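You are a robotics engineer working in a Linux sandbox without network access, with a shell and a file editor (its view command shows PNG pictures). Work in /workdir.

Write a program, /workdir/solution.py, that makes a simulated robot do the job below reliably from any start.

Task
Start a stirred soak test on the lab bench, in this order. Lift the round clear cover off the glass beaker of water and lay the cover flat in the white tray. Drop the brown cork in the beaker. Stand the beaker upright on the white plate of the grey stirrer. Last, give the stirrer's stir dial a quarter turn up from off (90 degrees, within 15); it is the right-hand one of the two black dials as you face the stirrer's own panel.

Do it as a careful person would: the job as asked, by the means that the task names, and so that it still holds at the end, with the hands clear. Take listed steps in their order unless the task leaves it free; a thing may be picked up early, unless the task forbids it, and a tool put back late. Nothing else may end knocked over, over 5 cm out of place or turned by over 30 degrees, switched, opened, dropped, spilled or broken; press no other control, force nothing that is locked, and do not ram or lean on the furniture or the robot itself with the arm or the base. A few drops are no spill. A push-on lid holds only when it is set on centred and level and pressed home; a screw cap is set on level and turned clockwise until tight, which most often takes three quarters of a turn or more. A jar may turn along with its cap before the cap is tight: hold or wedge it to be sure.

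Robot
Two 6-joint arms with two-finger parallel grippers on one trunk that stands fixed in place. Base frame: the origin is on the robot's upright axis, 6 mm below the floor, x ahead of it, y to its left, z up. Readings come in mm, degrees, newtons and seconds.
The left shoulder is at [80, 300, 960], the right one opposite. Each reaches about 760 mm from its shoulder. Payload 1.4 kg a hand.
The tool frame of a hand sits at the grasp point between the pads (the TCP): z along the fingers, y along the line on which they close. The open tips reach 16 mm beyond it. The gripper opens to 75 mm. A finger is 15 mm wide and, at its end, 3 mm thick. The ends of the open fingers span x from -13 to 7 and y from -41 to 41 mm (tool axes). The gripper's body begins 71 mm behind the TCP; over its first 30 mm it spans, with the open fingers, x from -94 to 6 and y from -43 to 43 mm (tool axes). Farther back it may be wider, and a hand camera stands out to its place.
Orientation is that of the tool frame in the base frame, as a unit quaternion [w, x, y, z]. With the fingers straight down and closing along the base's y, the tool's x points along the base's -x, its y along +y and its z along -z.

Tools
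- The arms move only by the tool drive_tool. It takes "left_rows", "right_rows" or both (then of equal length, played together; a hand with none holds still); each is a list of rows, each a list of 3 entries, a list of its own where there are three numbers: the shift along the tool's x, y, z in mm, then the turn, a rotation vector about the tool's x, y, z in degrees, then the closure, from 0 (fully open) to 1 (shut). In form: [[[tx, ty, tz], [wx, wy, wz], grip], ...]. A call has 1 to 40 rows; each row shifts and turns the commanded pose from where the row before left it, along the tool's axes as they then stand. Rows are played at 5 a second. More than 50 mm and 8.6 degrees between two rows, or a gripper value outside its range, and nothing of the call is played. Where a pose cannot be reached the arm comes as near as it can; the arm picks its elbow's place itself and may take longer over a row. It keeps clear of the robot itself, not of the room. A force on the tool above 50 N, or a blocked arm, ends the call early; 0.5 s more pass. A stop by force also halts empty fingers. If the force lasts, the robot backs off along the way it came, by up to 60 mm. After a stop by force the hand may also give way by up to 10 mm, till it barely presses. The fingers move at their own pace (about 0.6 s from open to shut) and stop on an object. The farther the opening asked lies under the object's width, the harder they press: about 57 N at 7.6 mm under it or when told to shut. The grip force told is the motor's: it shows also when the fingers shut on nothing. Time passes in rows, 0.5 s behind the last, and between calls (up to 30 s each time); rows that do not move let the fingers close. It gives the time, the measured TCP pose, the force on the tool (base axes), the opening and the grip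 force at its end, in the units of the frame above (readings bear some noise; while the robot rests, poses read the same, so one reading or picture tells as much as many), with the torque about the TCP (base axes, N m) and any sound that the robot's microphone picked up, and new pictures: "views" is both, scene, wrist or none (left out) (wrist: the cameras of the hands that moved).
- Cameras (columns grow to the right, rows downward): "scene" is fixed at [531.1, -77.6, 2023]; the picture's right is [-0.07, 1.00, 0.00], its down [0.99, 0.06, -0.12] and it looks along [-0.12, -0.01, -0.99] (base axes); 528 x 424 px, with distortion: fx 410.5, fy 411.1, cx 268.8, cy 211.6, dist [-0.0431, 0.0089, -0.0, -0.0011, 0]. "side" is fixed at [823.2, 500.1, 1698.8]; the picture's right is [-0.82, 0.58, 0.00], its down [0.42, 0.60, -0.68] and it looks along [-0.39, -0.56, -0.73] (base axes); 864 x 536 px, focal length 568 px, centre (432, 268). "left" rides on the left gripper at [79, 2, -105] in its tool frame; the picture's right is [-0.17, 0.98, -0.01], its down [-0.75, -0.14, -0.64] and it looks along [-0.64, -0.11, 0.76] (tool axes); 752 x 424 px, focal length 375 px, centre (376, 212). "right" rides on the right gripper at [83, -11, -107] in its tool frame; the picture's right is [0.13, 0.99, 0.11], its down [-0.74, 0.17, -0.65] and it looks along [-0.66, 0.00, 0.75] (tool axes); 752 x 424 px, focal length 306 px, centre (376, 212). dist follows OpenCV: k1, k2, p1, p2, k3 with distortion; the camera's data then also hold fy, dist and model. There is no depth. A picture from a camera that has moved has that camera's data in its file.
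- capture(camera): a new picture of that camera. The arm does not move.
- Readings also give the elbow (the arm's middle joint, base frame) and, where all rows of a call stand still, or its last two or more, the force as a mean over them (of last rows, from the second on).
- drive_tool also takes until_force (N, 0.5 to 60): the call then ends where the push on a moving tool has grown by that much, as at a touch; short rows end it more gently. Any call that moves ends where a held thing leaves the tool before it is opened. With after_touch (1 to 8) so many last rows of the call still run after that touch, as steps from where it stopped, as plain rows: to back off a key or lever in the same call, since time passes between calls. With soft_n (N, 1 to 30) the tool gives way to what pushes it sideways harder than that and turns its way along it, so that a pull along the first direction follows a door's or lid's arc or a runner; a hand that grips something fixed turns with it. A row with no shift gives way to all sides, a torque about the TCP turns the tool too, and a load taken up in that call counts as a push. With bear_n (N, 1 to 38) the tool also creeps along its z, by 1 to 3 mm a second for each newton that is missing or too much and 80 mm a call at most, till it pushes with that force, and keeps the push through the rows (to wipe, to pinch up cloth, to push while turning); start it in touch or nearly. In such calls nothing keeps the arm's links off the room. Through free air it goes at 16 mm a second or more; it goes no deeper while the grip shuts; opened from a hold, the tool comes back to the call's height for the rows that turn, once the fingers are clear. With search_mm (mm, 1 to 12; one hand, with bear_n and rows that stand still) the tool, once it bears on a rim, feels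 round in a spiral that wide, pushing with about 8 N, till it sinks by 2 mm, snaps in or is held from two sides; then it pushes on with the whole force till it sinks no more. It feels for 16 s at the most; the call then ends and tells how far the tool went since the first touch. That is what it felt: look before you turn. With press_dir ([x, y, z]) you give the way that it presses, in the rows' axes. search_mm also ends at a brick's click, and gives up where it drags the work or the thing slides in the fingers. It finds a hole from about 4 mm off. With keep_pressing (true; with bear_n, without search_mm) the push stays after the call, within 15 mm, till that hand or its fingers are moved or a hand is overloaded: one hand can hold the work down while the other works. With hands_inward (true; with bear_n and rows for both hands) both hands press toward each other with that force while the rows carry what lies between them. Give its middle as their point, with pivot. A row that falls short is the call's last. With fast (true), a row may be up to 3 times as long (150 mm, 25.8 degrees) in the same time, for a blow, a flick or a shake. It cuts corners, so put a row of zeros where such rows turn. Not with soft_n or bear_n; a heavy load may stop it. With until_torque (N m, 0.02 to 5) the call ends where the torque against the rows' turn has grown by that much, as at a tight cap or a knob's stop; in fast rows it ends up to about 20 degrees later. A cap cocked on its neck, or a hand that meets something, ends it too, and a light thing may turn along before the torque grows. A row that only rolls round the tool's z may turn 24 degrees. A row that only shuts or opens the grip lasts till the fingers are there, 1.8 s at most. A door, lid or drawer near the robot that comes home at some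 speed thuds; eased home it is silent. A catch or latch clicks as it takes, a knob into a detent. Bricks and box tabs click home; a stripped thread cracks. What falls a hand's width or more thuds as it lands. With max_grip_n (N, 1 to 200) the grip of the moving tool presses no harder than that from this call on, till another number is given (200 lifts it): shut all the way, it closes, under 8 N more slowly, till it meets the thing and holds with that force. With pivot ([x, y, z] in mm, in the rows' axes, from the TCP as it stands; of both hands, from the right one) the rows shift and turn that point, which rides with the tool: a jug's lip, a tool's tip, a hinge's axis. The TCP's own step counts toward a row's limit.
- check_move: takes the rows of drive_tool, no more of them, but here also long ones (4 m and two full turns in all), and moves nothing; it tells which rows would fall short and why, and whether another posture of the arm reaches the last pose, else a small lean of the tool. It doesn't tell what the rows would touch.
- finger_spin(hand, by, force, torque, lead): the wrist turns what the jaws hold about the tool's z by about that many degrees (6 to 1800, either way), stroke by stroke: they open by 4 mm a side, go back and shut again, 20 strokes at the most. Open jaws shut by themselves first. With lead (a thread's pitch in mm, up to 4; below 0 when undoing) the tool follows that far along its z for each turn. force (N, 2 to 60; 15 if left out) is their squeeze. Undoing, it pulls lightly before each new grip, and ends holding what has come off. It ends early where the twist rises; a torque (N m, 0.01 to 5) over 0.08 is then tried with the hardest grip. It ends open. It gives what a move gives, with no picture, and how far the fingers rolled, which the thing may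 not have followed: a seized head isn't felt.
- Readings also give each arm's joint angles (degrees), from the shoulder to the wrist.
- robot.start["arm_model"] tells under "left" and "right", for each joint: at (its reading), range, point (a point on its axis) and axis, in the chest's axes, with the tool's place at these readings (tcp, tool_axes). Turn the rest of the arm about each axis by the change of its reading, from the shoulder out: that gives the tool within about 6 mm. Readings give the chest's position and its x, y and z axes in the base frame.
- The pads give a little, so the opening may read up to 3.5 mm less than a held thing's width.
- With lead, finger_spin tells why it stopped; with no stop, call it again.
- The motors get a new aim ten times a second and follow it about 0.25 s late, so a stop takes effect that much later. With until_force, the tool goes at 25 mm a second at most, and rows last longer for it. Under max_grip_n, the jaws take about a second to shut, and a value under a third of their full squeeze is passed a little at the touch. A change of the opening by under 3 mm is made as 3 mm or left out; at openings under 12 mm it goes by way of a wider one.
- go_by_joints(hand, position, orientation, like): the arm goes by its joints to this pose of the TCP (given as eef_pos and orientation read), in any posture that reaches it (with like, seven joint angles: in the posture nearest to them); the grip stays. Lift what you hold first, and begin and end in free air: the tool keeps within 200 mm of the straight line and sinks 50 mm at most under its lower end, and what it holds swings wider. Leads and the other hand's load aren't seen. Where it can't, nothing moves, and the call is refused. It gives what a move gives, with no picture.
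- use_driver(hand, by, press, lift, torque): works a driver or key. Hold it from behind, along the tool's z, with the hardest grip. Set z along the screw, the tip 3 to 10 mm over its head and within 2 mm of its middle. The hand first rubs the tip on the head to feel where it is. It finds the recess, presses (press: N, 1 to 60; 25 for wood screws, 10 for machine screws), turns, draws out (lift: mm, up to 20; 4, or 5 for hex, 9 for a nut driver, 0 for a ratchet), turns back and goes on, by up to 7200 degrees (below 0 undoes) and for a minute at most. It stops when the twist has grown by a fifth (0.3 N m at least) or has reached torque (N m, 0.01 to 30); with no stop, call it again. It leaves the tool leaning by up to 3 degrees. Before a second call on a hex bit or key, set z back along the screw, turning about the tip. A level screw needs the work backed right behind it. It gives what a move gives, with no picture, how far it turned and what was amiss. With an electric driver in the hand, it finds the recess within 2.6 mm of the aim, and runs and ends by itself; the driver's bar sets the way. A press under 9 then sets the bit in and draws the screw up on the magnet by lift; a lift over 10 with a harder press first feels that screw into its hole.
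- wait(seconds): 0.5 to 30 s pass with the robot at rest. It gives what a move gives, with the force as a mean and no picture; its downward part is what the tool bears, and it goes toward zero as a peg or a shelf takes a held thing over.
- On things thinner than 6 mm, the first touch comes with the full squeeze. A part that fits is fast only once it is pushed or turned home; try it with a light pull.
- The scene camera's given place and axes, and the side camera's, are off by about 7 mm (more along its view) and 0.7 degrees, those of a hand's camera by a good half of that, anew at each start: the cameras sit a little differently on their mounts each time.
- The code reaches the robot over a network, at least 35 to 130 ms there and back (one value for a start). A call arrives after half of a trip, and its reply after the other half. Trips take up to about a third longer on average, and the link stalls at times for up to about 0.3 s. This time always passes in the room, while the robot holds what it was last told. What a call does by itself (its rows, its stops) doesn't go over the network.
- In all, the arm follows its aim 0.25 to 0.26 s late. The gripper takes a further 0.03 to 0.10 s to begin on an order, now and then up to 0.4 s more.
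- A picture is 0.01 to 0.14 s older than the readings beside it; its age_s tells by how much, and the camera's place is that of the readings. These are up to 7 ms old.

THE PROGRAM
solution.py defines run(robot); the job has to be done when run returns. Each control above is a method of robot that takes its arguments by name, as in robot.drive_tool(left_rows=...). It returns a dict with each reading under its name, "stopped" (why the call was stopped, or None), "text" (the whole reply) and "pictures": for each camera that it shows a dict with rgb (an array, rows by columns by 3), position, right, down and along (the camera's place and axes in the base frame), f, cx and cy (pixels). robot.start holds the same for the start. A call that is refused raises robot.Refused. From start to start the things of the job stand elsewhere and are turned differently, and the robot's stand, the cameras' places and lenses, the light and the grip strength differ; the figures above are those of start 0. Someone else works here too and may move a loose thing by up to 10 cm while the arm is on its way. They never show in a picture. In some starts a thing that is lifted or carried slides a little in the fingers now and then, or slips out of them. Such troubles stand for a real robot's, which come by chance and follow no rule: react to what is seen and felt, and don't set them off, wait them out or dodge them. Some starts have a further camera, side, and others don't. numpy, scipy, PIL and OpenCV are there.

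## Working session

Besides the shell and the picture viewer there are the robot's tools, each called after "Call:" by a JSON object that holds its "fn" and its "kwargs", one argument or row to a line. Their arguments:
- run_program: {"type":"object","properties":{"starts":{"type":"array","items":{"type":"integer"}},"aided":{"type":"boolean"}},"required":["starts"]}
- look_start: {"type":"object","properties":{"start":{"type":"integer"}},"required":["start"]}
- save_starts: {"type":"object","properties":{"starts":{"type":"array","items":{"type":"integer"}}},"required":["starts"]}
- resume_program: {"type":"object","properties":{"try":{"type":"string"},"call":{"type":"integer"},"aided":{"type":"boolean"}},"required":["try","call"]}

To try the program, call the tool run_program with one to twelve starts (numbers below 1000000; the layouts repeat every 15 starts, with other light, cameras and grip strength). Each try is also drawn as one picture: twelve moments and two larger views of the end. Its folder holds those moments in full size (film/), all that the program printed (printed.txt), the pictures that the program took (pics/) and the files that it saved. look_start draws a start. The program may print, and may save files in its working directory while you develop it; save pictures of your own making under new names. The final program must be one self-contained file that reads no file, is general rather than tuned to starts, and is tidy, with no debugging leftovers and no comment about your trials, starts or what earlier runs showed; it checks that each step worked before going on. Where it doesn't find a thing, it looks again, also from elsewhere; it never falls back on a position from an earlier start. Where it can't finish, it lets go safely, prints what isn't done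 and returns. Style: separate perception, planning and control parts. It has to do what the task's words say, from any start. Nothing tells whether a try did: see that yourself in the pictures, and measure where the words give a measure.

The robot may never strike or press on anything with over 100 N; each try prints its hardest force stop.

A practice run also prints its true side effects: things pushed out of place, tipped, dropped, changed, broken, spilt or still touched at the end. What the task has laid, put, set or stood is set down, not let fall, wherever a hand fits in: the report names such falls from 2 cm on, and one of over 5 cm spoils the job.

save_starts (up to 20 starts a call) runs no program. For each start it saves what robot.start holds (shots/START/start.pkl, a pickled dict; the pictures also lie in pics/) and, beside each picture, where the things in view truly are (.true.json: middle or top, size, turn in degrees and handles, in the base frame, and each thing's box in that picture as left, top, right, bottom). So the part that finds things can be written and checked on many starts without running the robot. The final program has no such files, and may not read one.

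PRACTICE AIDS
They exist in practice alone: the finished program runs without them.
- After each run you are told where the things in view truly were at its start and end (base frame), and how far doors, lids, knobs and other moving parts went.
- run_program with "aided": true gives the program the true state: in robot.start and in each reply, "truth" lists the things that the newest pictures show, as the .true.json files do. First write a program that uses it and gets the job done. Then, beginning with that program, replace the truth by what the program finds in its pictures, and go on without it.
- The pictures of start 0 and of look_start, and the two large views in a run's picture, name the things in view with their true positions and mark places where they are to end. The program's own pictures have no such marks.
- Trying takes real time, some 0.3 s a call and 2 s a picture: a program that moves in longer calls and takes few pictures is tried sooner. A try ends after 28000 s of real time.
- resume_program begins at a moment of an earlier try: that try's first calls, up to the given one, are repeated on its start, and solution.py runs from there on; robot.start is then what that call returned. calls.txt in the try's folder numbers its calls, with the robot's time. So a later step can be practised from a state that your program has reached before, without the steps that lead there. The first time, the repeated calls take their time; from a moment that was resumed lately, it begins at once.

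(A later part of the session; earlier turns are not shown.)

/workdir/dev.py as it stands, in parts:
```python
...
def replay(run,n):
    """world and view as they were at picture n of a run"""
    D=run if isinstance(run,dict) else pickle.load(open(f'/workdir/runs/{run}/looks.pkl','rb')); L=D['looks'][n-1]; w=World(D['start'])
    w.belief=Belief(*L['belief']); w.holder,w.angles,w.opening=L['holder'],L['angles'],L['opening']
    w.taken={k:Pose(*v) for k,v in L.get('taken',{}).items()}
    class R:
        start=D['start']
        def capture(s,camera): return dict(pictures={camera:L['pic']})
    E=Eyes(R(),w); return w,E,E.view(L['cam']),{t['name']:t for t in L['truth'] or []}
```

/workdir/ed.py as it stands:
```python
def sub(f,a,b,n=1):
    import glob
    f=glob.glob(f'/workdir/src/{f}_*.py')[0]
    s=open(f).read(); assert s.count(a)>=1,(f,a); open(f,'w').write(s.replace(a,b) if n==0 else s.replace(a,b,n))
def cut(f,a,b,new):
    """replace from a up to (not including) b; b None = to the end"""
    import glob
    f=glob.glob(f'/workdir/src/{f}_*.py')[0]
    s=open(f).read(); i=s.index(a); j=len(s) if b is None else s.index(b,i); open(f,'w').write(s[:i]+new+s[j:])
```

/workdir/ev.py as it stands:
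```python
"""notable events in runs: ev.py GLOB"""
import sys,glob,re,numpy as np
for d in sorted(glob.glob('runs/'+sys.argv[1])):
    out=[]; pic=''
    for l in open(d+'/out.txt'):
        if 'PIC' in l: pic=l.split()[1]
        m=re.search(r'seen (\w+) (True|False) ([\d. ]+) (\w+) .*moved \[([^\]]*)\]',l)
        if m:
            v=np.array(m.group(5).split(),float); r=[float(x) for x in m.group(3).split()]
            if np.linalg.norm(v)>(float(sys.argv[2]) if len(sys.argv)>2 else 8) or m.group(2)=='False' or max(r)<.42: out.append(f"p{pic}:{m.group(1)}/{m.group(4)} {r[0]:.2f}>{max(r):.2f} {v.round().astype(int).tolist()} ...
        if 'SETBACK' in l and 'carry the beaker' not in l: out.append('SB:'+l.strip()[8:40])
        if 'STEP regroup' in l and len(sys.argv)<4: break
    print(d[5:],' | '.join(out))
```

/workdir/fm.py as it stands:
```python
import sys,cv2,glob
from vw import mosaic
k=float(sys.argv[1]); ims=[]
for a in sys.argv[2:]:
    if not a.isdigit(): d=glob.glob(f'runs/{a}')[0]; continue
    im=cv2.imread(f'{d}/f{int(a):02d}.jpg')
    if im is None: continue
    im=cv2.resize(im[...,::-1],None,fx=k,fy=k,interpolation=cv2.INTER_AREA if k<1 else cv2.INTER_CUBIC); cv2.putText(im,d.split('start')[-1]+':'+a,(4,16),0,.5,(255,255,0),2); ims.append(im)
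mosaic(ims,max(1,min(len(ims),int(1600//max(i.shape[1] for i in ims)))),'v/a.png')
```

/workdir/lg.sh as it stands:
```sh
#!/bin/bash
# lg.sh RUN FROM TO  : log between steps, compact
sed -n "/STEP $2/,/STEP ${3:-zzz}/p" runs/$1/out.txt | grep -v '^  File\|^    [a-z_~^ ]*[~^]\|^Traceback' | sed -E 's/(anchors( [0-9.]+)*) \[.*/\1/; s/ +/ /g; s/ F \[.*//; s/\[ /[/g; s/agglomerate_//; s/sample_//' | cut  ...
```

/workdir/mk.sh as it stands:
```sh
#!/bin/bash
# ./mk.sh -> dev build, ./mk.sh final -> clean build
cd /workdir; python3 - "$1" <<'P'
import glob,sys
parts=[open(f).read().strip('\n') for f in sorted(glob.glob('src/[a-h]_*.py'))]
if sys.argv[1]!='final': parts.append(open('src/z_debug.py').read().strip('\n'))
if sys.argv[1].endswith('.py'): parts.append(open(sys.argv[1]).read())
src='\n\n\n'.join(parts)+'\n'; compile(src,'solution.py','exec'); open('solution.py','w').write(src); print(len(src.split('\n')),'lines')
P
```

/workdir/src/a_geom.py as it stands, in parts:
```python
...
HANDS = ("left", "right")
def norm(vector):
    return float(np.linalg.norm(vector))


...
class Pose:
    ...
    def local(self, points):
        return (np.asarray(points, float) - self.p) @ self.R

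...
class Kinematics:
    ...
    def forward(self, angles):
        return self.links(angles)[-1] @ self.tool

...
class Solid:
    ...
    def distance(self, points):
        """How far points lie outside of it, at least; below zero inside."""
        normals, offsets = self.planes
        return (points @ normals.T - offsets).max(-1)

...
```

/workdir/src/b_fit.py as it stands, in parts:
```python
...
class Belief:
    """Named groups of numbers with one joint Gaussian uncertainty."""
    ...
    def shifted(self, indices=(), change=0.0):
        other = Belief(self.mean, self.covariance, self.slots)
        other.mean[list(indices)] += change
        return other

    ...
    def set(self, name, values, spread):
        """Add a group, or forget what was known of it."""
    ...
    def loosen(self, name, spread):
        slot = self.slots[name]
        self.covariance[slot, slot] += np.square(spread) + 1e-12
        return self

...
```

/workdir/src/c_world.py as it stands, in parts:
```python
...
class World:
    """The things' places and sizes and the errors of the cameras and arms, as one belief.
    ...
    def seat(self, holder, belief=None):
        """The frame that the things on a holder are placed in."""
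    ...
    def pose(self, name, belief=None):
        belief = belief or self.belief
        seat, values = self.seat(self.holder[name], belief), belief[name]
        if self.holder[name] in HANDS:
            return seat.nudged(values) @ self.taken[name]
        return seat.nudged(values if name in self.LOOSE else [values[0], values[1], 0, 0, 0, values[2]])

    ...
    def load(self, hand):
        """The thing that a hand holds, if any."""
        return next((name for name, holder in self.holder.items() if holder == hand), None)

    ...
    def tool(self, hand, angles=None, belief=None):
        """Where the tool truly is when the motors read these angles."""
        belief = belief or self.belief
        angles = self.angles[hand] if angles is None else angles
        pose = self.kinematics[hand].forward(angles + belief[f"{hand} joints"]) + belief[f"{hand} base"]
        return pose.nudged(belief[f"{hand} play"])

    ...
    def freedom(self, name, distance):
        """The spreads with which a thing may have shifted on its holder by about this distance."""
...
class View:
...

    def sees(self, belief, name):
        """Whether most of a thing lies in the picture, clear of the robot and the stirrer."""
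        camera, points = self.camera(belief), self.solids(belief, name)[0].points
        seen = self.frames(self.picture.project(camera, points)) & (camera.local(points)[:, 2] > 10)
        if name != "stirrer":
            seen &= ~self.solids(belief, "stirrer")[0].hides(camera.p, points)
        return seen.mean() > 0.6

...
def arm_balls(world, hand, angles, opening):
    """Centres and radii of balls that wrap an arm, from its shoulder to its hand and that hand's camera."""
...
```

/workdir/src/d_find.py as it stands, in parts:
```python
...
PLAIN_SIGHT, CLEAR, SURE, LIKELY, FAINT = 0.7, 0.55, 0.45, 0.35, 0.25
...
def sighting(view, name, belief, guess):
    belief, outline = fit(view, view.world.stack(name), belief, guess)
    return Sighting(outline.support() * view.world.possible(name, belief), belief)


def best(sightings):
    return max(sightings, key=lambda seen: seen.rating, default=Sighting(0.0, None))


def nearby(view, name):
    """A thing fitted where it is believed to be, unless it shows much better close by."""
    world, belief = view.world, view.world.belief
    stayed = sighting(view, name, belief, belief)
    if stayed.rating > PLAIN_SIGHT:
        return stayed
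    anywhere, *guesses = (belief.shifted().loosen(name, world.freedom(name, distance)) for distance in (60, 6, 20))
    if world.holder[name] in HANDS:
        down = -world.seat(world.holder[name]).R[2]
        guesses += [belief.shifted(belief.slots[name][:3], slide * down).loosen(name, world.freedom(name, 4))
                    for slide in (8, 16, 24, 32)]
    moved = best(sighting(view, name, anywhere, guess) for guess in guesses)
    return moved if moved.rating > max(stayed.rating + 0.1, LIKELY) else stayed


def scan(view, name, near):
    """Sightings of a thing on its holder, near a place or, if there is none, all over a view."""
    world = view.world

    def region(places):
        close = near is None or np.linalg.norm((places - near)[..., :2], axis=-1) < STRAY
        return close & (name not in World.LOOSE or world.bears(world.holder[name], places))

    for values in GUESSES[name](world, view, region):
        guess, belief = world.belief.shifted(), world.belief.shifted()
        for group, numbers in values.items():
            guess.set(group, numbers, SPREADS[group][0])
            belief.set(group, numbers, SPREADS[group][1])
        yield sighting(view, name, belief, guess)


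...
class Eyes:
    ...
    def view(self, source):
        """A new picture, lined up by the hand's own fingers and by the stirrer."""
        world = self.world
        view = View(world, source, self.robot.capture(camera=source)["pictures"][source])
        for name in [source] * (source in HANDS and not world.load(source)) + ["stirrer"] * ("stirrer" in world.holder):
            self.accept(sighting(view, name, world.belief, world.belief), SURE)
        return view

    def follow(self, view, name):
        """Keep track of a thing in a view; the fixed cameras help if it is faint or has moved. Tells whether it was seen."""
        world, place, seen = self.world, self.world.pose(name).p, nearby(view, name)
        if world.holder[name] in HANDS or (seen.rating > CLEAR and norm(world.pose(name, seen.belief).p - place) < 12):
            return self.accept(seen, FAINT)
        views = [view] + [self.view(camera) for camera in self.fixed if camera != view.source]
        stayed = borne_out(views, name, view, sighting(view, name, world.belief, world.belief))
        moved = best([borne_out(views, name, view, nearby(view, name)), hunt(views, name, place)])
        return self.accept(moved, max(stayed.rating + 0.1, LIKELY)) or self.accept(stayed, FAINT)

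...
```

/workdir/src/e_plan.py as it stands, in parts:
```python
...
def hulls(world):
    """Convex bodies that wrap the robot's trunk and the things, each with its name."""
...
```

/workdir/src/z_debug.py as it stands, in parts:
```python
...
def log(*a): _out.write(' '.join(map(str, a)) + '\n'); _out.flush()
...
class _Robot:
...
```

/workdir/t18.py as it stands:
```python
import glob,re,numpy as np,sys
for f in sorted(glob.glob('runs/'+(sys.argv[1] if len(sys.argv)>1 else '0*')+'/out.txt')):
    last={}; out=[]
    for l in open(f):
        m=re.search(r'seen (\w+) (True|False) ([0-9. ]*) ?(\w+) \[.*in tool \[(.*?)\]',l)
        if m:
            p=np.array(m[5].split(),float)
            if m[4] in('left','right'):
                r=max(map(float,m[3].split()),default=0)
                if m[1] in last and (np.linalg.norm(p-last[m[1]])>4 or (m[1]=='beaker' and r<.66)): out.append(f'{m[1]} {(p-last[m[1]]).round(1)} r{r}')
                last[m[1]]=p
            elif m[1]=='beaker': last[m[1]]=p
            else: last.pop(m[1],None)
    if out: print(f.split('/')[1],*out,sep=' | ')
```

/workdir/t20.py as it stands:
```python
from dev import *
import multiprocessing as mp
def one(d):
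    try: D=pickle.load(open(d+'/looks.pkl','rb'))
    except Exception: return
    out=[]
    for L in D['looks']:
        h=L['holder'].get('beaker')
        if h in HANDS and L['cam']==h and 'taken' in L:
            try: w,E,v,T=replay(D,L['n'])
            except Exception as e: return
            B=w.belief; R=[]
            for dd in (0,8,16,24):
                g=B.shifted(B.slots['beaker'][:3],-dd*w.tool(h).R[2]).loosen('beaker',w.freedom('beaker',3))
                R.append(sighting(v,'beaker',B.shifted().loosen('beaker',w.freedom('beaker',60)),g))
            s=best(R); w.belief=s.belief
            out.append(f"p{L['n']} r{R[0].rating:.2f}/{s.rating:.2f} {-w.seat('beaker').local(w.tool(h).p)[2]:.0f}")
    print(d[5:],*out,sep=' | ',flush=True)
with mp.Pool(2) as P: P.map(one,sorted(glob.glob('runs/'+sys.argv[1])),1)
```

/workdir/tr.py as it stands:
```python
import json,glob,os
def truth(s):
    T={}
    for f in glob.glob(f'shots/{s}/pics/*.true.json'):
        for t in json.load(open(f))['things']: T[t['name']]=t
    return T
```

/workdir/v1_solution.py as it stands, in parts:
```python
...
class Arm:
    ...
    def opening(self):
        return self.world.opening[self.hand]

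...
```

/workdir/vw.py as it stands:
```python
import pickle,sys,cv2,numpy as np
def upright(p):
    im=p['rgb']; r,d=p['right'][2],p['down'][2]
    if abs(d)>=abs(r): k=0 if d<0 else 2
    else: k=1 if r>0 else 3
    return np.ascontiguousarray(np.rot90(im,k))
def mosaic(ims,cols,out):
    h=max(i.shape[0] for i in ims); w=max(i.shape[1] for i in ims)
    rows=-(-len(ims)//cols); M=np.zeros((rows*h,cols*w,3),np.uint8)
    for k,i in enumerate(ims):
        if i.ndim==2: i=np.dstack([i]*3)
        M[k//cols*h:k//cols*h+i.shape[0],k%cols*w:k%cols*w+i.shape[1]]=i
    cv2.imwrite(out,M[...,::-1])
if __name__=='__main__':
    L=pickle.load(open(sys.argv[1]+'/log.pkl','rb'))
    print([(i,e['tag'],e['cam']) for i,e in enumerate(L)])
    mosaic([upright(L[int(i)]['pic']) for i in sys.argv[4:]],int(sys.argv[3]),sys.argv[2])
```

Call:
{"fn": "run_program", "kwargs": {
  "starts": [120,121,123,125,126,128,129,131]
}}

```text
start 120: the program ran to its end; ended at 262 s after 133 calls; force stops 0; side effects: none; picture: runs/017_start120/film.png
truly, at the start (base frame, mm): sample pot lid middle [644.0, -151.0, 1038.0], turned -174.0 degrees; white weighing tray top [582.0, -381.0, 939.0], turned 99.0 degrees; agglomerate cork middle [606.0, 256.0, 947.0], turned 173.0 degrees; lab beaker middle [646.0, -151.0, 985.0], turned -174.0 degrees; plate top [698.0, 51.0, 1040.0], turned -98.0 degrees; stirrer plate stir dial middle [527.0, 28.0, 987.0], turned to 0.0 degrees (shut 0.0, open 180.0); stirrer plate heat dial middle [541.0, 122.0, 987.0], turned to 270.0 degrees (shut 270.0, open 0.0); lab bottle middle [618.0, 432.0, 1003.0], turned -48.0 degrees; weighing tray middle [582.0, -381.0, 951.0], turned 99.0 degrees; wet bench left drawer middle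 [693.0, 346.0, 816.0], slid to 0.0 (shut 0.0, open 350.0); wet bench right drawer middle [613.0, -313.0, 816.0], slid to -0.0 (shut 0.0, open 350.0); cap middle [618.0, 432.0, 1064.0], turned -48.0 degrees; water jug middle [490.0, -572.0, 1012.0], turned -57.0 degrees; stirrer plate middle [682.0, 53.0, 988.0], turned -98.0 degrees
truly, at the end (base frame, mm): sample pot lid middle [588.0, -384.0, 942.0], turned 161.0 degrees; white weighing tray top [582.0, -381.0, 939.0], turned 99.0 degrees; agglomerate cork middle [679.0, 59.0, 1068.0], turned 29.0 degrees; lab beaker middle [678.0, 57.0, 1091.0], turned -145.0 degrees; plate top [698.0, 51.0, 1040.0], turned -98.0 degrees; stirrer plate stir dial middle [527.0, 28.0, 987.0], turned to 90.2 degrees (shut 0.0, open 180.0); water jug middle [490.0, -572.0, 1012.0], turned -57.0 degrees; stirrer plate heat dial middle [541.0, 122.0, 987.0], turned to 270.0 degrees (shut 270.0, open 0.0); weighing tray middle [582.0, -381.0, 951.0], turned 99.0 degrees; cap middle [618.0, 432.0, 1064.0], turned -48.0 degrees; lab bottle middle [618.0, 432.0, 1003.0], turned -48.0 degrees
truly, parts that move: stirrer plate stir dial turns from 0 (shut) to 180 (open) degrees: 0 at the start, 0 to 90.6 on the way, 90.2 at the end; stirrer plate heat dial turns from 270 (shut) to 0 (open) degrees: 270 at the start, 270 to 270 on the way, 270 at the end; wet bench left drawer slides from 0 (shut) to 350 (open) mm: 0 at the start, 0 to 0 on the way, 0 at the end; wet bench right drawer slides from 0 (shut) to 350 (open) mm: -0 at the start, -0 to -0 on the way, -0 at the end; lab balance tare button slides from 0 (shut) to 2 (open) mm: -0 at the start, -0 to -0 on the way, -0 at the end; lab balance side door slides from 0 (shut) to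 114 (open) mm: 0 at the start, 0 to 0 on the way, 0 at the end
The soak test is running.

start 121: the program ran to its end; ended at 245 s after 120 calls; force stops 0; side effects: none; picture: runs/017_start121/film.png
truly, at the start (base frame, mm): sample pot lid middle [658.0, -138.0, 933.0], turned -169.0 degrees; white weighing tray top [531.0, -255.0, 843.0], turned 80.0 degrees; agglomerate cork middle [584.0, 228.0, 851.0], turned -180.0 degrees; lab beaker middle [660.0, -138.0, 885.0], turned -169.0 degrees; plate top [695.0, 48.0, 935.0], turned -102.0 degrees; stirrer plate stir dial middle [539.0, 36.0, 887.0], turned to 0.0 degrees (shut 0.0, open 180.0); weighing tray middle [531.0, -255.0, 853.0], turned 80.0 degrees; lab bottle middle [567.0, 391.0, 907.0], turned -90.0 degrees; cap middle [567.0, 391.0, 967.0], turned -90.0 degrees; stirrer plate heat dial middle [557.0, 120.0, 887.0], turned to 270.0 degrees (shut 270.0, open 0.0); water jug middle [613.0, -507.0, 906.0], turned -35.0 degrees; wet bench right drawer middle [653.0, -283.0, 731.0], slid to 0.0 (shut 0.0, open 317.0); wet bench left drawer middle [652.0, 319.0, 731.0], slid to 0.0 (shut 0.0, open 317.0); sponge middle [598.0, 564.0, 855.0]; stirrer plate middle [680.0, 51.0, 887.0], turned -102.0 degrees; measuring cylinder middle [775.0, 507.0, 959.0], turned 171.0 degrees
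truly, at the end (base frame, mm): sample pot lid middle [537.0, -257.0, 845.0], turned 171.0 degrees; white weighing tray top [531.0, -255.0, 843.0], turned 80.0 degrees; agglomerate cork middle [674.0, 40.0, 960.0], turned 37.0 degrees; lab beaker middle [679.0, 41.0, 980.0], turned -127.0 degrees; plate top [694.0, 48.0, 935.0], turned -102.0 degrees; stirrer plate stir dial middle [539.0, 36.0, 887.0], turned to 90.0 degrees (shut 0.0, open 180.0); cap middle [567.0, 391.0, 967.0], turned -90.0 degrees; weighing tray middle [531.0, -255.0, 853.0], turned 80.0 degrees; lab bottle middle [567.0, 391.0, 907.0], turned -90.0 degrees; stirrer plate heat dial middle [556.0, 120.0, 887.0], turned to 270.0 degrees (shut 270.0, open 0.0)
truly, parts that move: stirrer plate stir dial turns from 0 (shut) to 180 (open) degrees: 0 at the start, 0 to 90 on the way, 90 at the end; stirrer plate heat dial turns from 270 (shut) to 0 (open) degrees: 270 at the start, 270 to 270 on the way, 270 at the end; wet bench right drawer slides from 0 (shut) to 317 (open) mm: 0 at the start, 0 to 0 on the way, 0 at the end; wet bench left drawer slides from 0 (shut) to 317 (open) mm: 0 at the start, 0 to 0 on the way, 0 at the end; lab balance tare button slides from 0 (shut) to 2 (open) mm: -0 at the start, -0 to -0 on the way, -0 at the end
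The soak test is running.

start 123: the program ran to its end; ended at 206 s after 105 calls; force stops 0; side effects: none; picture: runs/017_start123/film.png
truly, at the start (base frame, mm): sample pot lid middle [489.0, -512.0, 1059.0], turned 146.0 degrees; white weighing tray top [258.0, -638.0, 958.0], turned -119.0 degrees; agglomerate cork middle [680.0, -145.0, 967.0], turned 140.0 degrees; lab beaker middle [491.0, -513.0, 1005.0], turned 146.0 degrees; plate top [637.0, -387.0, 1062.0], turned -137.0 degrees; stirrer plate stir dial middle [486.0, -297.0, 1008.0], turned to 0.0 degrees (shut 0.0, open 180.0); weighing tray middle [258.0, -638.0, 970.0], turned -119.0 degrees; wet bench right drawer middle [373.0, -638.0, 833.0], slid to -0.0 (shut 0.0, open 357.0); water jug middle [120.0, -807.0, 1031.0], turned 177.0 degrees; stirrer plate heat dial middle [556.0, -231.0, 1008.0], turned to 270.0 degrees (shut 270.0, open 0.0); stirrer plate middle [625.0, -374.0, 1008.0], turned -137.0 degrees
truly, at the end (base frame, mm): sample pot lid middle [261.0, -646.0, 961.0], turned 110.0 degrees; white weighing tray top [258.0, -638.0, 958.0], turned -119.0 degrees; agglomerate cork middle [644.0, -394.0, 1090.0], turned 149.0 degrees; lab beaker middle [637.0, -392.0, 1113.0], turned 163.0 degrees; stirrer plate stir dial middle [486.0, -297.0, 1008.0], turned to 89.8 degrees (shut 0.0, open 180.0); stirrer plate heat dial middle [556.0, -231.0, 1008.0], turned to 270.0 degrees (shut 270.0, open 0.0); weighing tray middle [258.0, -638.0, 970.0], turned -119.0 degrees; stirrer plate middle [625.0, -374.0, 1008.0], turned -137.0 degrees
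truly, parts that move: stirrer plate stir dial turns from 0 (shut) to 180 (open) degrees: 0 at the start, 0 to 89.8 on the way, 89.8 at the end; wet bench right drawer slides from 0 (shut) to 357 (open) mm: -0 at the start, -0 to -0 on the way, -0 at the end; stirrer plate heat dial turns from 270 (shut) to 0 (open) degrees: 270 at the start, 270 to 270 on the way, 270 at the end; lab balance tare button slides from 0 (shut) to 2 (open) mm: -0 at the start, -0 to -0 on the way, -0 at the end; wet bench left drawer slides from 0 (shut) to 357 (open) mm: 0 at the start, 0 to 0 on the way, 0 at the end
The soak test is running.

start 125: the program ran to its end; ended at 233 s after 113 calls; force stops 0; side effects: none; picture: runs/017_start125/film.png
truly, at the start (base frame, mm): sample pot lid middle [506.0, -473.0, 941.0], turned 152.0 degrees; white weighing tray top [354.0, -518.0, 851.0], turned -43.0 degrees; agglomerate cork middle [704.0, -159.0, 859.0], turned 136.0 degrees; lab beaker middle [508.0, -474.0, 893.0], turned 152.0 degrees; plate top [659.0, -365.0, 944.0], turned -153.0 degrees; stirrer plate stir dial middle [553.0, -250.0, 895.0], turned to 0.0 degrees (shut 0.0, open 180.0); water jug middle [215.0, -689.0, 915.0], turned -128.0 degrees; weighing tray middle [354.0, -518.0, 861.0], turned -43.0 degrees; wet bench right drawer middle [395.0, -574.0, 739.0], slid to 0.0 (shut 0.0, open 318.0); lab balance tare button middle [428.0, -814.0, 906.0], slid to -0.0 (shut 0.0, open 2.0); soak jar middle [-27.0, -885.0, 899.0], turned -179.0 degrees
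truly, at the end (base frame, mm): sample pot lid middle [359.0, -522.0, 854.0], turned 136.0 degrees; white weighing tray top [354.0, -517.0, 851.0], turned -43.0 degrees; agglomerate cork middle [666.0, -364.0, 969.0], turned 138.0 degrees; lab beaker middle [663.0, -367.0, 989.0], turned 118.0 degrees; plate top [659.0, -365.0, 944.0], turned -153.0 degrees; stirrer plate stir dial middle [553.0, -250.0, 895.0], turned to 89.8 degrees (shut 0.0, open 180.0); weighing tray middle [354.0, -517.0, 861.0], turned -43.0 degrees; water jug middle [215.0, -689.0, 915.0], turned -128.0 degrees
truly, parts that move: stirrer plate stir dial turns from 0 (shut) to 180 (open) degrees: 0 at the start, 0 to 89.8 on the way, 89.8 at the end; wet bench right drawer slides from 0 (shut) to 318 (open) mm: 0 at the start, 0 to 0 on the way, 0 at the end; lab balance tare button slides from 0 (shut) to 2 (open) mm: -0 at the start, -0 to -0 on the way, -0 at the end; stirrer plate heat dial turns from 270 (shut) to 0 (open) degrees: 270 at the start, 270 to 270 on the way, 270 at the end; wet bench left drawer slides from 0 (shut) to 318 (open) mm: 0 at the start, 0 to 0 on the way, 0 at the end
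The soak test is running.

start 126: the program ran to its end; ended at 240 s after 123 calls; force stops 0; side effects: none; picture: runs/017_start126/film.png
truly, at the start (base frame, mm): sample pot lid middle [664.0, -49.0, 1009.0], turned 167.0 degrees; white weighing tray top [653.0, -326.0, 912.0], turned -15.0 degrees; agglomerate cork middle [620.0, 354.0, 920.0], turned 175.0 degrees; lab beaker middle [666.0, -49.0, 958.0], turned 167.0 degrees; plate top [716.0, 146.0, 1012.0], turned -110.0 degrees; stirrer plate stir dial middle [547.0, 159.0, 960.0], turned to 0.0 degrees (shut 0.0, open 180.0); stirrer plate heat dial middle [580.0, 247.0, 960.0], turned to 270.0 degrees (shut 270.0, open 0.0); weighing tray middle [653.0, -326.0, 923.0], turned -15.0 degrees; water jug middle [560.0, -499.0, 981.0], turned -84.0 degrees; wet bench right drawer middle [646.0, -206.0, 791.0], slid to 0.0 (shut 0.0, open 344.0); lab bottle middle [619.0, 518.0, 975.0], turned -98.0 degrees; cap middle [619.0, 518.0, 1035.0], turned -98.0 degrees; stirrer plate middle [701.0, 152.0, 960.0], turned -110.0 degrees; wet bench left drawer middle [703.0, 446.0, 791.0], slid to 0.0 (shut 0.0, open 344.0)
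truly, at the end (base frame, mm): sample pot lid middle [652.0, -324.0, 915.0], turned 132.0 degrees; white weighing tray top [653.0, -326.0, 912.0], turned -15.0 degrees; agglomerate cork middle [696.0, 150.0, 1039.0], turned 170.0 degrees; lab beaker middle [700.0, 147.0, 1061.0], turned -179.0 degrees; plate top [716.0, 146.0, 1012.0], turned -110.0 degrees; stirrer plate stir dial middle [547.0, 159.0, 960.0], turned to 90.2 degrees (shut 0.0, open 180.0); stirrer plate heat dial middle [580.0, 247.0, 960.0], turned to 270.0 degrees (shut 270.0, open 0.0); water jug middle [560.0, -499.0, 981.0], turned -84.0 degrees; cap middle [619.0, 518.0, 1035.0], turned -98.0 degrees
truly, parts that move: stirrer plate stir dial turns from 0 (shut) to 180 (open) degrees: 0 at the start, 0 to 90.4 on the way, 90.2 at the end; stirrer plate heat dial turns from 270 (shut) to 0 (open) degrees: 270 at the start, 270 to 270 on the way, 270 at the end; wet bench right drawer slides from 0 (shut) to 344 (open) mm: 0 at the start, 0 to 0 on the way, 0 at the end; wet bench left drawer slides from 0 (shut) to 344 (open) mm: 0 at the start, 0 to 0 on the way, 0 at the end; lab balance tare button slides from 0 (shut) to 2 (open) mm: -0 at the start, -0 to -0 on the way, -0 at the end; lab balance side door slides from 0 (shut) to 112 (open) mm: 0 at the start, 0 to 0 on the way, 0 at the end
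The soak test is running.

start 128: the program ran to its end; ended at 198 s after 99 calls; force stops 0; side effects: none; picture: runs/017_start128/film.png
truly, at the start (base frame, mm): sample pot lid middle [488.0, -419.0, 926.0], turned 140.0 degrees; white weighing tray top [352.0, -585.0, 838.0], turned -64.0 degrees; agglomerate cork middle [703.0, -132.0, 845.0], turned 134.0 degrees; lab beaker middle [489.0, -420.0, 879.0], turned 140.0 degrees; plate top [660.0, -339.0, 928.0], turned -133.0 degrees; stirrer plate stir dial middle [523.0, -269.0, 881.0], turned to 0.0 degrees (shut 0.0, open 180.0); water jug middle [137.0, -663.0, 901.0], turned -105.0 degrees; weighing tray middle [352.0, -585.0, 849.0], turned -64.0 degrees; wet bench right drawer middle [389.0, -531.0, 728.0], slid to -0.0 (shut 0.0, open 312.0); lab balance tare button middle [415.0, -768.0, 892.0], slid to -0.0 (shut 0.0, open 2.0); soak jar middle [-42.0, -824.0, 883.0], turned 178.0 degrees; soak jar middle [33.0, -915.0, 883.0], turned -106.0 degrees; soak jar middle [107.0, -986.0, 883.0], turned -135.0 degrees; balance pan middle [525.0, -798.0, 922.0], turned -145.0 degrees
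truly, at the end (base frame, mm): sample pot lid middle [358.0, -589.0, 841.0], turned 144.0 degrees; white weighing tray top [352.0, -585.0, 838.0], turned -64.0 degrees; agglomerate cork middle [671.0, -339.0, 953.0], turned 160.0 degrees; lab beaker middle [670.0, -340.0, 973.0], turned 155.0 degrees; plate top [660.0, -339.0, 928.0], turned -133.0 degrees; stirrer plate stir dial middle [523.0, -269.0, 881.0], turned to 90.2 degrees (shut 0.0, open 180.0); stirrer plate heat dial middle [581.0, -207.0, 881.0], turned to 270.0 degrees (shut 270.0, open 0.0); weighing tray middle [352.0, -585.0, 849.0], turned -64.0 degrees
truly, parts that move: stirrer plate stir dial turns from 0 (shut) to 180 (open) degrees: 0 at the start, 0 to 90.5 on the way, 90.2 at the end; wet bench right drawer slides from 0 (shut) to 312 (open) mm: -0 at the start, -0 to -0 on the way, -0 at the end; lab balance tare button slides from 0 (shut) to 2 (open) mm: -0 at the start, -0 to -0 on the way, -0 at the end; stirrer plate heat dial turns from 270 (shut) to 0 (open) degrees: 270 at the start, 270 to 270 on the way, 270 at the end; lab balance side door slides from 0 (shut) to 102 (open) mm: 0 at the start, 0 to 0 on the way, 0 at the end; wet bench left drawer slides from 0 (shut) to 312 (open) mm: 0 at the start, 0 to 0 on the way, 0 at the end
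The soak test is running.

start 129: the program ran to its end; ended at 214 s after 107 calls; force stops 0; side effects: none; picture: runs/017_start129/film.png
truly, at the start (base frame, mm): sample pot lid middle [644.0, -41.0, 1039.0], turned -163.0 degrees; white weighing tray top [666.0, -257.0, 939.0], turned 67.0 degrees; agglomerate cork middle [576.0, 361.0, 948.0], turned -179.0 degrees; lab beaker middle [646.0, -40.0, 986.0], turned -163.0 degrees; plate top [722.0, 162.0, 1041.0], turned -89.0 degrees; stirrer plate stir dial middle [556.0, 112.0, 988.0], turned to 0.0 degrees (shut 0.0, open 180.0); stirrer plate heat dial middle [555.0, 207.0, 988.0], turned to 270.0 degrees (shut 270.0, open 0.0); lab bottle middle [559.0, 525.0, 1002.0], turned -102.0 degrees; weighing tray middle [666.0, -257.0, 951.0], turned 67.0 degrees; wet bench right drawer middle [664.0, -205.0, 815.0], slid to -0.0 (shut 0.0, open 352.0); cap middle [559.0, 525.0, 1062.0], turned -102.0 degrees; wet bench left drawer middle [650.0, 464.0, 815.0], slid to 0.0 (shut 0.0, open 352.0); water jug middle [659.0, -518.0, 1017.0], turned -46.0 degrees; stirrer plate middle [705.0, 162.0, 988.0], turned -89.0 degrees
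truly, at the end (base frame, mm): sample pot lid middle [672.0, -258.0, 942.0], turned 178.0 degrees; white weighing tray top [666.0, -257.0, 939.0], turned 67.0 degrees; agglomerate cork middle [699.0, 164.0, 1070.0], turned -9.0 degrees; lab beaker middle [708.0, 164.0, 1092.0], turned -166.0 degrees; plate top [722.0, 162.0, 1041.0], turned -89.0 degrees; stirrer plate stir dial middle [556.0, 112.0, 988.0], turned to 90.0 degrees (shut 0.0, open 180.0); stirrer plate heat dial middle [555.0, 207.0, 988.0], turned to 270.0 degrees (shut 270.0, open 0.0); cap middle [559.0, 525.0, 1062.0], turned -102.0 degrees; lab bottle middle [559.0, 525.0, 1002.0], turned -102.0 degrees
truly, parts that move: stirrer plate stir dial turns from 0 (shut) to 180 (open) degrees: 0 at the start, 0 to 90 on the way, 90 at the end; stirrer plate heat dial turns from 270 (shut) to 0 (open) degrees: 270 at the start, 270 to 270 on the way, 270 at the end; wet bench right drawer slides from 0 (shut) to 352 (open) mm: -0 at the start, -0 to -0 on the way, -0 at the end; wet bench left drawer slides from 0 (shut) to 352 (open) mm: 0 at the start, 0 to 0 on the way, 0 at the end; lab balance tare button slides from 0 (shut) to 2 (open) mm: -0 at the start, -0 to -0 on the way, -0 at the end; lab balance side door slides from 0 (shut) to 115 (open) mm: 0 at the start, 0 to 0 on the way, 0 at the end
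The soak test is running.

start 131: the program ran to its end; ended at 294 s after 134 calls; force stops 0; side effects: none; picture: runs/017_start131/film.png
truly, at the start (base frame, mm): sample pot lid middle [680.0, -127.0, 948.0], turned -169.0 degrees; white weighing tray top [714.0, -281.0, 858.0], turned 82.0 degrees; agglomerate cork middle [618.0, 242.0, 865.0], turned 180.0 degrees; lab beaker middle [681.0, -126.0, 900.0], turned -169.0 degrees; plate top [744.0, 56.0, 950.0], turned -77.0 degrees; stirrer plate stir dial middle [607.0, -22.0, 902.0], turned to 0.0 degrees (shut 0.0, open 180.0); lab bottle middle [603.0, 405.0, 917.0], turned -114.0 degrees; cap middle [603.0, 405.0, 973.0], turned -114.0 degrees; stirrer plate heat dial middle [587.0, 63.0, 902.0], turned to 270.0 degrees (shut 270.0, open 0.0); weighing tray middle [714.0, -281.0, 868.0], turned 82.0 degrees; wet bench left drawer middle [687.0, 333.0, 745.0], slid to 0.0 (shut 0.0, open 319.0); wet bench right drawer middle [686.0, -273.0, 745.0], slid to -0.0 (shut 0.0, open 319.0); water jug middle [600.0, -575.0, 929.0], turned -37.0 degrees; sponge middle [642.0, 589.0, 870.0]; stirrer plate middle [729.0, 52.0, 902.0], turned -77.0 degrees
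truly, at the end (base frame, mm): sample pot lid middle [720.0, -281.0, 860.0], turned 177.0 degrees; white weighing tray top [714.0, -281.0, 858.0], turned 82.0 degrees; agglomerate cork middle [726.0, 65.0, 976.0], turned -88.0 degrees; lab beaker middle [726.0, 60.0, 996.0], turned 174.0 degrees; plate top [744.0, 56.0, 950.0], turned -77.0 degrees; stirrer plate stir dial middle [607.0, -22.0, 902.0], turned to 89.8 degrees (shut 0.0, open 180.0); cap middle [603.0, 405.0, 973.0], turned -114.0 degrees; lab bottle middle [603.0, 405.0, 917.0], turned -114.0 degrees
truly, parts that move: stirrer plate stir dial turns from 0 (shut) to 180 (open) degrees: 0 at the start, 0 to 89.8 on the way, 89.8 at the end; stirrer plate heat dial turns from 270 (shut) to 0 (open) degrees: 270 at the start, 270 to 270 on the way, 270 at the end; wet bench left drawer slides from 0 (shut) to 319 (open) mm: 0 at the start, 0 to 0 on the way, 0 at the end; wet bench right drawer slides from 0 (shut) to 319 (open) mm: -0 at the start, -0 to -0 on the way, -0 at the end; lab balance tare button slides from 0 (shut) to 2 (open) mm: -0 at the start, -0 to -0 on the way, -0 at the end; lab balance side door slides from 0 (shut) to 104 (open) mm: 0 at the start, 0 to 0 on the way, 0 at the end
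The soak test is running.
```

```bash
cd /workdir; python3 ev.py '017*' 6; python3 t18.py '017*'; python3 t20.py '017*' | sort; for r in runs/017*; do echo $r $(grep -h 'PLAN carry\|PLAN set\|unload' $r/out.txt | sed -E 's/PLAN (carry the beaker|set the beaker down)//; s/ +/ /g; s/ r-?0 [0-9.]+s//' | uniq | tr '\n' ';'); done
```

```text
017_start120 p17:beaker/bench 0.33>0.63 [-6,-3,0] | p18:beaker/bench 0.45>0.63 [8,3,0]
017_start121 
017_start123 p14:cover/tray 0.79>0.79 [2,-6,0]
017_start125 p15:cover/tray 0.82>0.82 [4,-5,0] | p23:beaker/bench 0.49>0.59 [11,0,0]
017_start126 p19:cork/left 0.64>0.82 [6,-4,3]
017_start128 p12:cover/tray 0.60>0.60 [6,-2,0] | p15:cork/right 0.22>0.71 [5,1,-5] | p27:beaker/right 0.55>0.65 [-8,2,0]
017_start129 p14:cover/tray 0.70>0.70 [7,-1,0]
017_start131 p14:cover/tray 0.72>0.72 [6,-1,0] | p31:beaker/bench 0.53>0.77 [4,-5,0]
017_start120 | beaker [-2.2 -0.2  0. ] r0.64 | beaker [-0.8  0.8 -2.3] r0.59
017_start121 | beaker [ 0.5  0.2 -1.9] r0.64
017_start123 | beaker [ 0.  -0.2  0.1] r0.64
017_start126 | cork [-4.8 -0.1  6.5] r0.82
017_start128 | beaker [ 4.6  1.6 -7.1] r0.65
017_start129 | cork [-3.3 -0.1  3.8] r0.84
017_start120 | p25 r0.76/0.76 38 | p26 r0.77/0.77 38 | p31 r0.63/0.63 46 | p32 r0.58/0.59 46
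017_start121 | p28 r0.71/0.71 23 | p29 r0.64/0.64 24
017_start123 | p25 r0.71/0.72 38 | p26 r0.64/0.64 37
017_start125 | p30 r0.67/0.68 38 | p31 r0.66/0.67 38
017_start126 | p32 r0.71/0.71 26 | p33 r0.75/0.75 26
017_start128 | p26 r0.73/0.73 45 | p27 r0.59/0.59 43
017_start129 | p30 r0.81/0.82 28 | p31 r0.79/0.79 28
017_start131 | p28 r0.77/0.77 41 | p29 r0.72/0.72 41 | p36 r0.67/0.67 49 | p37 r0.66/0.66 45
runs/017_start120 left c46 y0 p16; right c1 y0 p31; right c0 y0 p31; unload [ 1.1 -3.9 8.2] -> [ 0.7 -1.7 0.9] [1.3, -0.2, 0.2]; left c47 y10 p13; left c39 y15 p13 r2 0.0s; unload [ 0.7 -1.7 4.1] -> [ 1.3 -2.7 3.1] [-6.2, 3.2, -2.5];
runs/017_start121 right c104 y-30 p22; right c53 y0 p22; unload [-0.1 2.5 3.2] -> [1.6 1.1 1.5] [-6.9, -4.0, -2.8];
runs/017_start123 right c1 y0 p28; right c0 y0 p28; unload [ 0.4 -1.7 4.2] -> [-0.2 -3.1 0.8] [-4.1, 1.3, -3.6];
runs/017_start125 right c21 y20 p34; right c9 y-30 p33; unload [-1. -1.2 4.9] -> [ 1.7 -0.2 0.6] [6.1, 0.2, 2.8];
runs/017_start126 left c63 y0 p22; left c39 y0 p22; unload [ 1. -1.3 4.3] -> [ 2.8 -3.6 3.5] [2.2, -0.2, 0.9];
runs/017_start128 right c2 y0 p34; right c4 y-0 p33; unload [-0.9 1.4 4.9] -> [ 0.6 -0.8 3.9] [-1.5, 0.1, -0.3];
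runs/017_start129 left c96 y20 p19; left c34 y-0 p18 r1 0.0s; unload [ 1.3 -0.7 2.9] -> [ 1.5 -0.8 2.1] [-7.9, 1.6, -4.4];
runs/017_start131 left c36 y10 p7; right c6 y0 p34; right c0 y0 p35 r-1 0.0s; unload [1.4 0.5 6.4] -> [1.9 1.1 1.9] [-3.6, -0.8, 0.2]; left c37 y10 p7; left c36 y-30 p6; unload [-0.5 -1.7 7. ] -> [0.8 1.3 1.6] [8.8, -1.8, 0.9];
```

```bash
cd /workdir && python3 fm.py 0.7 '017*120' 17 18 '017*125' 23 '017*128' 15 27 '017*121' 27; W=150 ./lg.sh 017_start125 add_cork move_beaker | sed -n '/PLAN hold/,$p'; W=150 ./lg.sh 017_start121 move_beaker turn_dial | head -32
```

```text
 PLAN hold the cork over the beaker right c12 y-0 p45 r0 0.0s
 r n26 at [452.5 -452.3 1028. ] miss [-6.4 0.5 4.4]
 PIC 19 right call 57 t 123
 anchors 0.85
 seen cork True 0.82 right [459.6 -455.8 1020.5] tilt 22.4 moved [0. -0. -0.1] in tool [0. -1.1 9.7]
 seen beaker True 0.71 bench [498.4 -469.6 850.4] tilt 0.0 moved [0.2 -0.2 -0. ] in tool [91.8 -1.1 158.7] dia 66.7
 r n7 at [493. -464.8 974.4] miss [0.4 1.3 -4.4]
 r n2 at [491.9 -465.1 967.3] miss [-0.8 0.9 -1.5]
 r GRIP 64.0 -> 64.0 0.2 shift [-0.9 0.2 -1.4]
 r n8 at [461.7 -453.5 1025. ] miss [2. -0.2 0.8]
 PLAN look at the bench right c3 y-2 p75 r0 0.0s
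 r n6 at [427.4 -425.4 1030.9] miss [0.6 0.9 0.6]
 r GRIP 75.0 -> 75.0 0.0 shift [-0.3 0. -0.5]
 PIC 20 scene call 64 t 135
 anchors 0.81
 PIC 21 side call 65 t 135
 anchors 0.86
 PIC 22 right call 66 t 135
 anchors 0.89 0.74
 seen beaker True 0.62 0.67 0.67 bench [498.2 -469.6 850.4] tilt 0.0 moved [0.1 -0.1 -0. ] in tool [-33.2 -14.7 194.3] dia 66.8
 afloat side 1.28
 afloat right 1.32
STEP move_beaker call 66 real 224
STEP move_beaker call 73 real 231
 PLAN carry the beaker right c104 y-30 p22 r0 1.8s
 PLAN carry the beaker right c104 y-30 p22 r0 1.5s
 r GRIP 75.0 -> 74.9 0.1 shift [0. 0. 0.]
 r n12 at [578.7 -110. 950.6] miss [1.3 3.3 0.7]
 PIC 23 right call 76 t 163
 anchors 0.89 0.82
 PIC 24 scene call 77 t 163
 anchors 0.51 0.56 0.55 0.83
 PIC 25 side call 78 t 163
 anchors 0.84
 lead right [660. -134.9 840. ] 0.51 0.59 0.52 -> 0.50
 lead right [660. -134.9 840. ] 0.51 0.59 0.52 -> 0.50
 lead scene [661.9 -135.7 840. ] 0.66 0.56 0.48 -> 0.52
 lead side [660.3 -135.5 839.9] 0.64 0.54 0.58 -> 0.54
 lead right [661.8 -135.7 839.9] 0.56 0.67 0.49 -> 0.53
 lead right [751.8 -142.6 839.9] 0.44 0.09 0.04 -> 0.17
 lead scene [693.7 -76.3 839.9] 0.41 0.29 -> 0.31
 lead right [657.9 -105.3 839.9] 0.31 0.23 0.08 -> 0.19
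 lead scene [611.2 -234.9 839.9] 0.31 0.20 0.08 -> 0.18
 lead side [597. -153.3 840. ] 0.30 0.29 -> 0.26
 seen beaker True bench [660. -134.9 840. ] tilt 0.0 moved [0.2 0. 0.1] in tool [42.9 -4.6 132.5] dia 66.4
 r n6 at [623.7 -127.5 914.5] miss [-2.2 -1.2 -5.9]
 PIC 26 right call 80 t 170
 anchors 0.91 0.56
 seen beaker True 0.55 0.71 0.71 bench [660.2 -137.6 840. ] tilt 0.0 moved [0.4 -2.8 -0. ] in tool [53.7 -0.8 63.3] dia 66.4
 r n3 at [638.5 -129.6 919.3] miss [1.6 2. 3.4]
 r n1 at [639. -131.6 916.9] miss [2.1 -0.1 0.9]
 r n2 at [644.1 -134. 908.4] miss [-1.7 -0.1 -3.8]
 r n2 at [654. -135.5 911.8] miss [1. 0.2 2.6]
 r n2 at [655.1 -139.5 907. ] miss [-1.5 -2.8 -0.7]
 r n1 at [656.4 -137.4 906.6] miss [-0.1 -0.8 -1.4]
```

View /workdir/v/a.png

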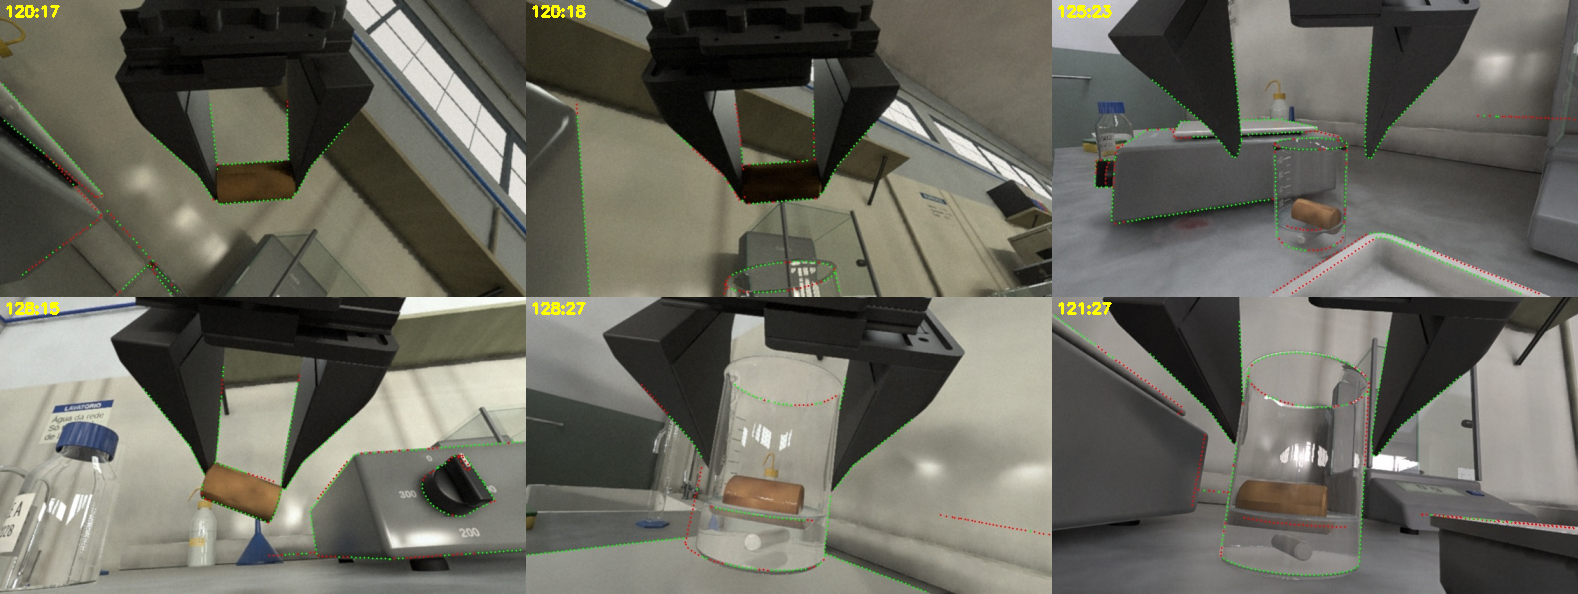

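```bash
cd /workdir && cat > t24.py <<'E'
"""least gaps to the stirrer, tray and bench at the ends of moves"""
from dev import *
for d in sorted(glob.glob('runs/'+sys.argv[1])):
    D=pickle.load(open(d+'/looks.pkl','rb')); L=D['looks'][-1]; w=World(D['start']); w.belief=Belief(*L['belief']); w.holder=L['holder']; least={}
    for h in HANDS: w.belief.set(h+' play',np.zeros(6),1)
    for i,m in enumerate(D['moves']):
        op=m.get('opening')
        if op is None: op=min(D['looks'],key=lambda L:norm(L['angles'][m['hand']]-m['q']))['opening'][m['hand']]
        c,r=arm_balls(w,m['hand'],m['q'],op); T=w.tool(m['hand'],m['q']); far=T.local(c)[:,2]<0
        for n,s in hulls(w):
            if n in ('stirrer','tray','edge'):
                g=(s.distance(c)-r)[far]; k=g.argmin()
                if g[k]<least.get(n,(99,))[0]: least[n]=(round(g[k]),f'm{i}',T.local(c[far][k]).round().astype(int).tolist())
    print(d[9:],*(f'{k} {v}'.replace(', ',',').replace("'",'') for k,v in sorted(least.items())))
E
python3 t24.py '017*'
```

```text
start120 edge (19,m31,[92,6,-124]) stirrer (13,m60,[92,6,-124]) tray (2,m17,[-28,-16,-13])
start121 edge (12,m46,[90,-10,-114]) stirrer (9,m22,[-50,-52,-44]) tray (6,m14,[7,-15,-12])
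start123 edge (10,m23,[7,-39,-12]) stirrer (21,m20,[-44,-56,-52]) tray (2,m15,[-28,-16,-12])
start125 edge (12,m27,[7,-40,-12]) stirrer (14,m27,[-28,-40,-13]) tray (5,m21,[-8,-22,-28])
start126 edge (16,m37,[90,13,-117]) stirrer (9,m22,[-39,-46,-28]) tray (6,m14,[-8,-22,-28])
start128 edge (9,m20,[7,-40,-12]) stirrer (15,m20,[-60,-54,-48]) tray (6,m14,[-39,22,-28])
start129 edge (9,m35,[96,10,-113]) stirrer (16,m31,[7,61,-60]) tray (6,m15,[-8,-22,-28])
start131 edge (18,m62,[6,-43,-71]) stirrer (10,m36,[-15,60,-48]) tray (7,m14,[-28,-15,-13])
```

```bash
cd /workdir && python3 - <<'E'
from ed import *
cut('d','def nearby(view, name):','def scan(','''def nearby(view, name):
    """A thing fitted where it is believed to be, unless it shows better close by: the farther off, the more so."""
    world, belief, held = view.world, view.world.belief, view.world.holder[name] in HANDS
    stayed = sighting(view, name, belief, belief)
    if stayed.rating > PLAIN_SIGHT or not (held or view.sees(belief, name, 0.3)):
        return stayed
    anywhere, *guesses = (belief.shifted().loosen(name, world.freedom(name, distance)) for distance in (60, 6, 20))
    if held:
        down = -world.seat(world.holder[name]).R[2]
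        guesses += [belief.shifted(belief.slots[name][:3], slide * down).loosen(name, world.freedom(name, 4))
                    for slide in (8, 16, 24, 32)]
    moved = best(sighting(view, name, anywhere, guess) for guess in guesses)
    margin = np.interp(norm(world.pose(name, moved.belief).p - world.pose(name).p), [4, 8], [0.1, 0.17])
    return moved if moved.rating > max(stayed.rating + margin, LIKELY) else stayed


''')
sub('d','seen.belief).p - place) < 12)','seen.belief).p - place) < 8)')
sub('c','''    def sees(self, belief, name):
        """Whether most of a thing lies''','''    def sees(self, belief, name, share=0.6):
        """Whether this share of a thing lies''')
sub('c','return seen.mean() > 0.6','return seen.mean() > share')
E
cat > inj_slip.py <<'E'
# dev: things slip out of the fingers once each, and the beaker slides once
_drive = _Robot.drive_tool; _n = {}
def _slipping(s, **k):
    w = _S['world']; (key, rows), = k.items(); h = key[:-5]; load = w.load(h)
    rnd = _S.setdefault('rnd', np.random.default_rng(int(abs(w.mounts['left'].p[1]) * 1e4)))
    if 'when' not in _S: _S['when'] = dict(cover=int(rnd.choice([1, 3, 99])), cork=int(rnd.choice([1, 2, 2])), beaker=1); log('  INJECT plan', _S['when'])
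    if load: _n[load] = _n.get(load, 0) + 1
    if not load or _n[load] != _S['when'][load]: return _drive(s, **k)
    still = lambda g, n=3: [[[0, 0, 0], [0, 0, 0], g]] * n
    if load == 'beaker':
        d = float(rnd.uniform(10, 20)); up = (w.kinematics[h].forward(w.angles[h]).R[2] * d); log('  INJECT slide', round(d))
        _drive(s, **{key: still(0) + [[(up / 3).tolist(), [0, 0, 0], 0]] * 3 + still(0) + still(1)})
        rows = [list(r) for r in rows]
        for r in rows: r[0] = (np.array(r[0]) - up / len(rows)).tolist()
        return _drive(s, **{key: rows})
    cutoff = 1 + int(rnd.uniform(0.1, 0.85) * len(rows)) if load == 'cork' else 2 if _n[load] == 1 else len(rows) - 2
    _drive(s, **{key: rows[:cutoff] + still(max(1 - (w.opening[h] + 14) / 75, 0), 4)})
    r = dict(_drive(s, **{key: still(1, 4)})); log('  INJECT drop', load, cutoff, len(rows), r[h + '_eef_pos'], r[h + '_opening'])
    if r[h + '_opening'] < 1.5: r['stopped'] = 'the held thing left the tool'; return r
    return _drive(s, **{key: rows[cutoff:]})
_Robot.drive_tool = _slipping
E
./mk.sh inj_slip.py
```

```text
1918 lines
```

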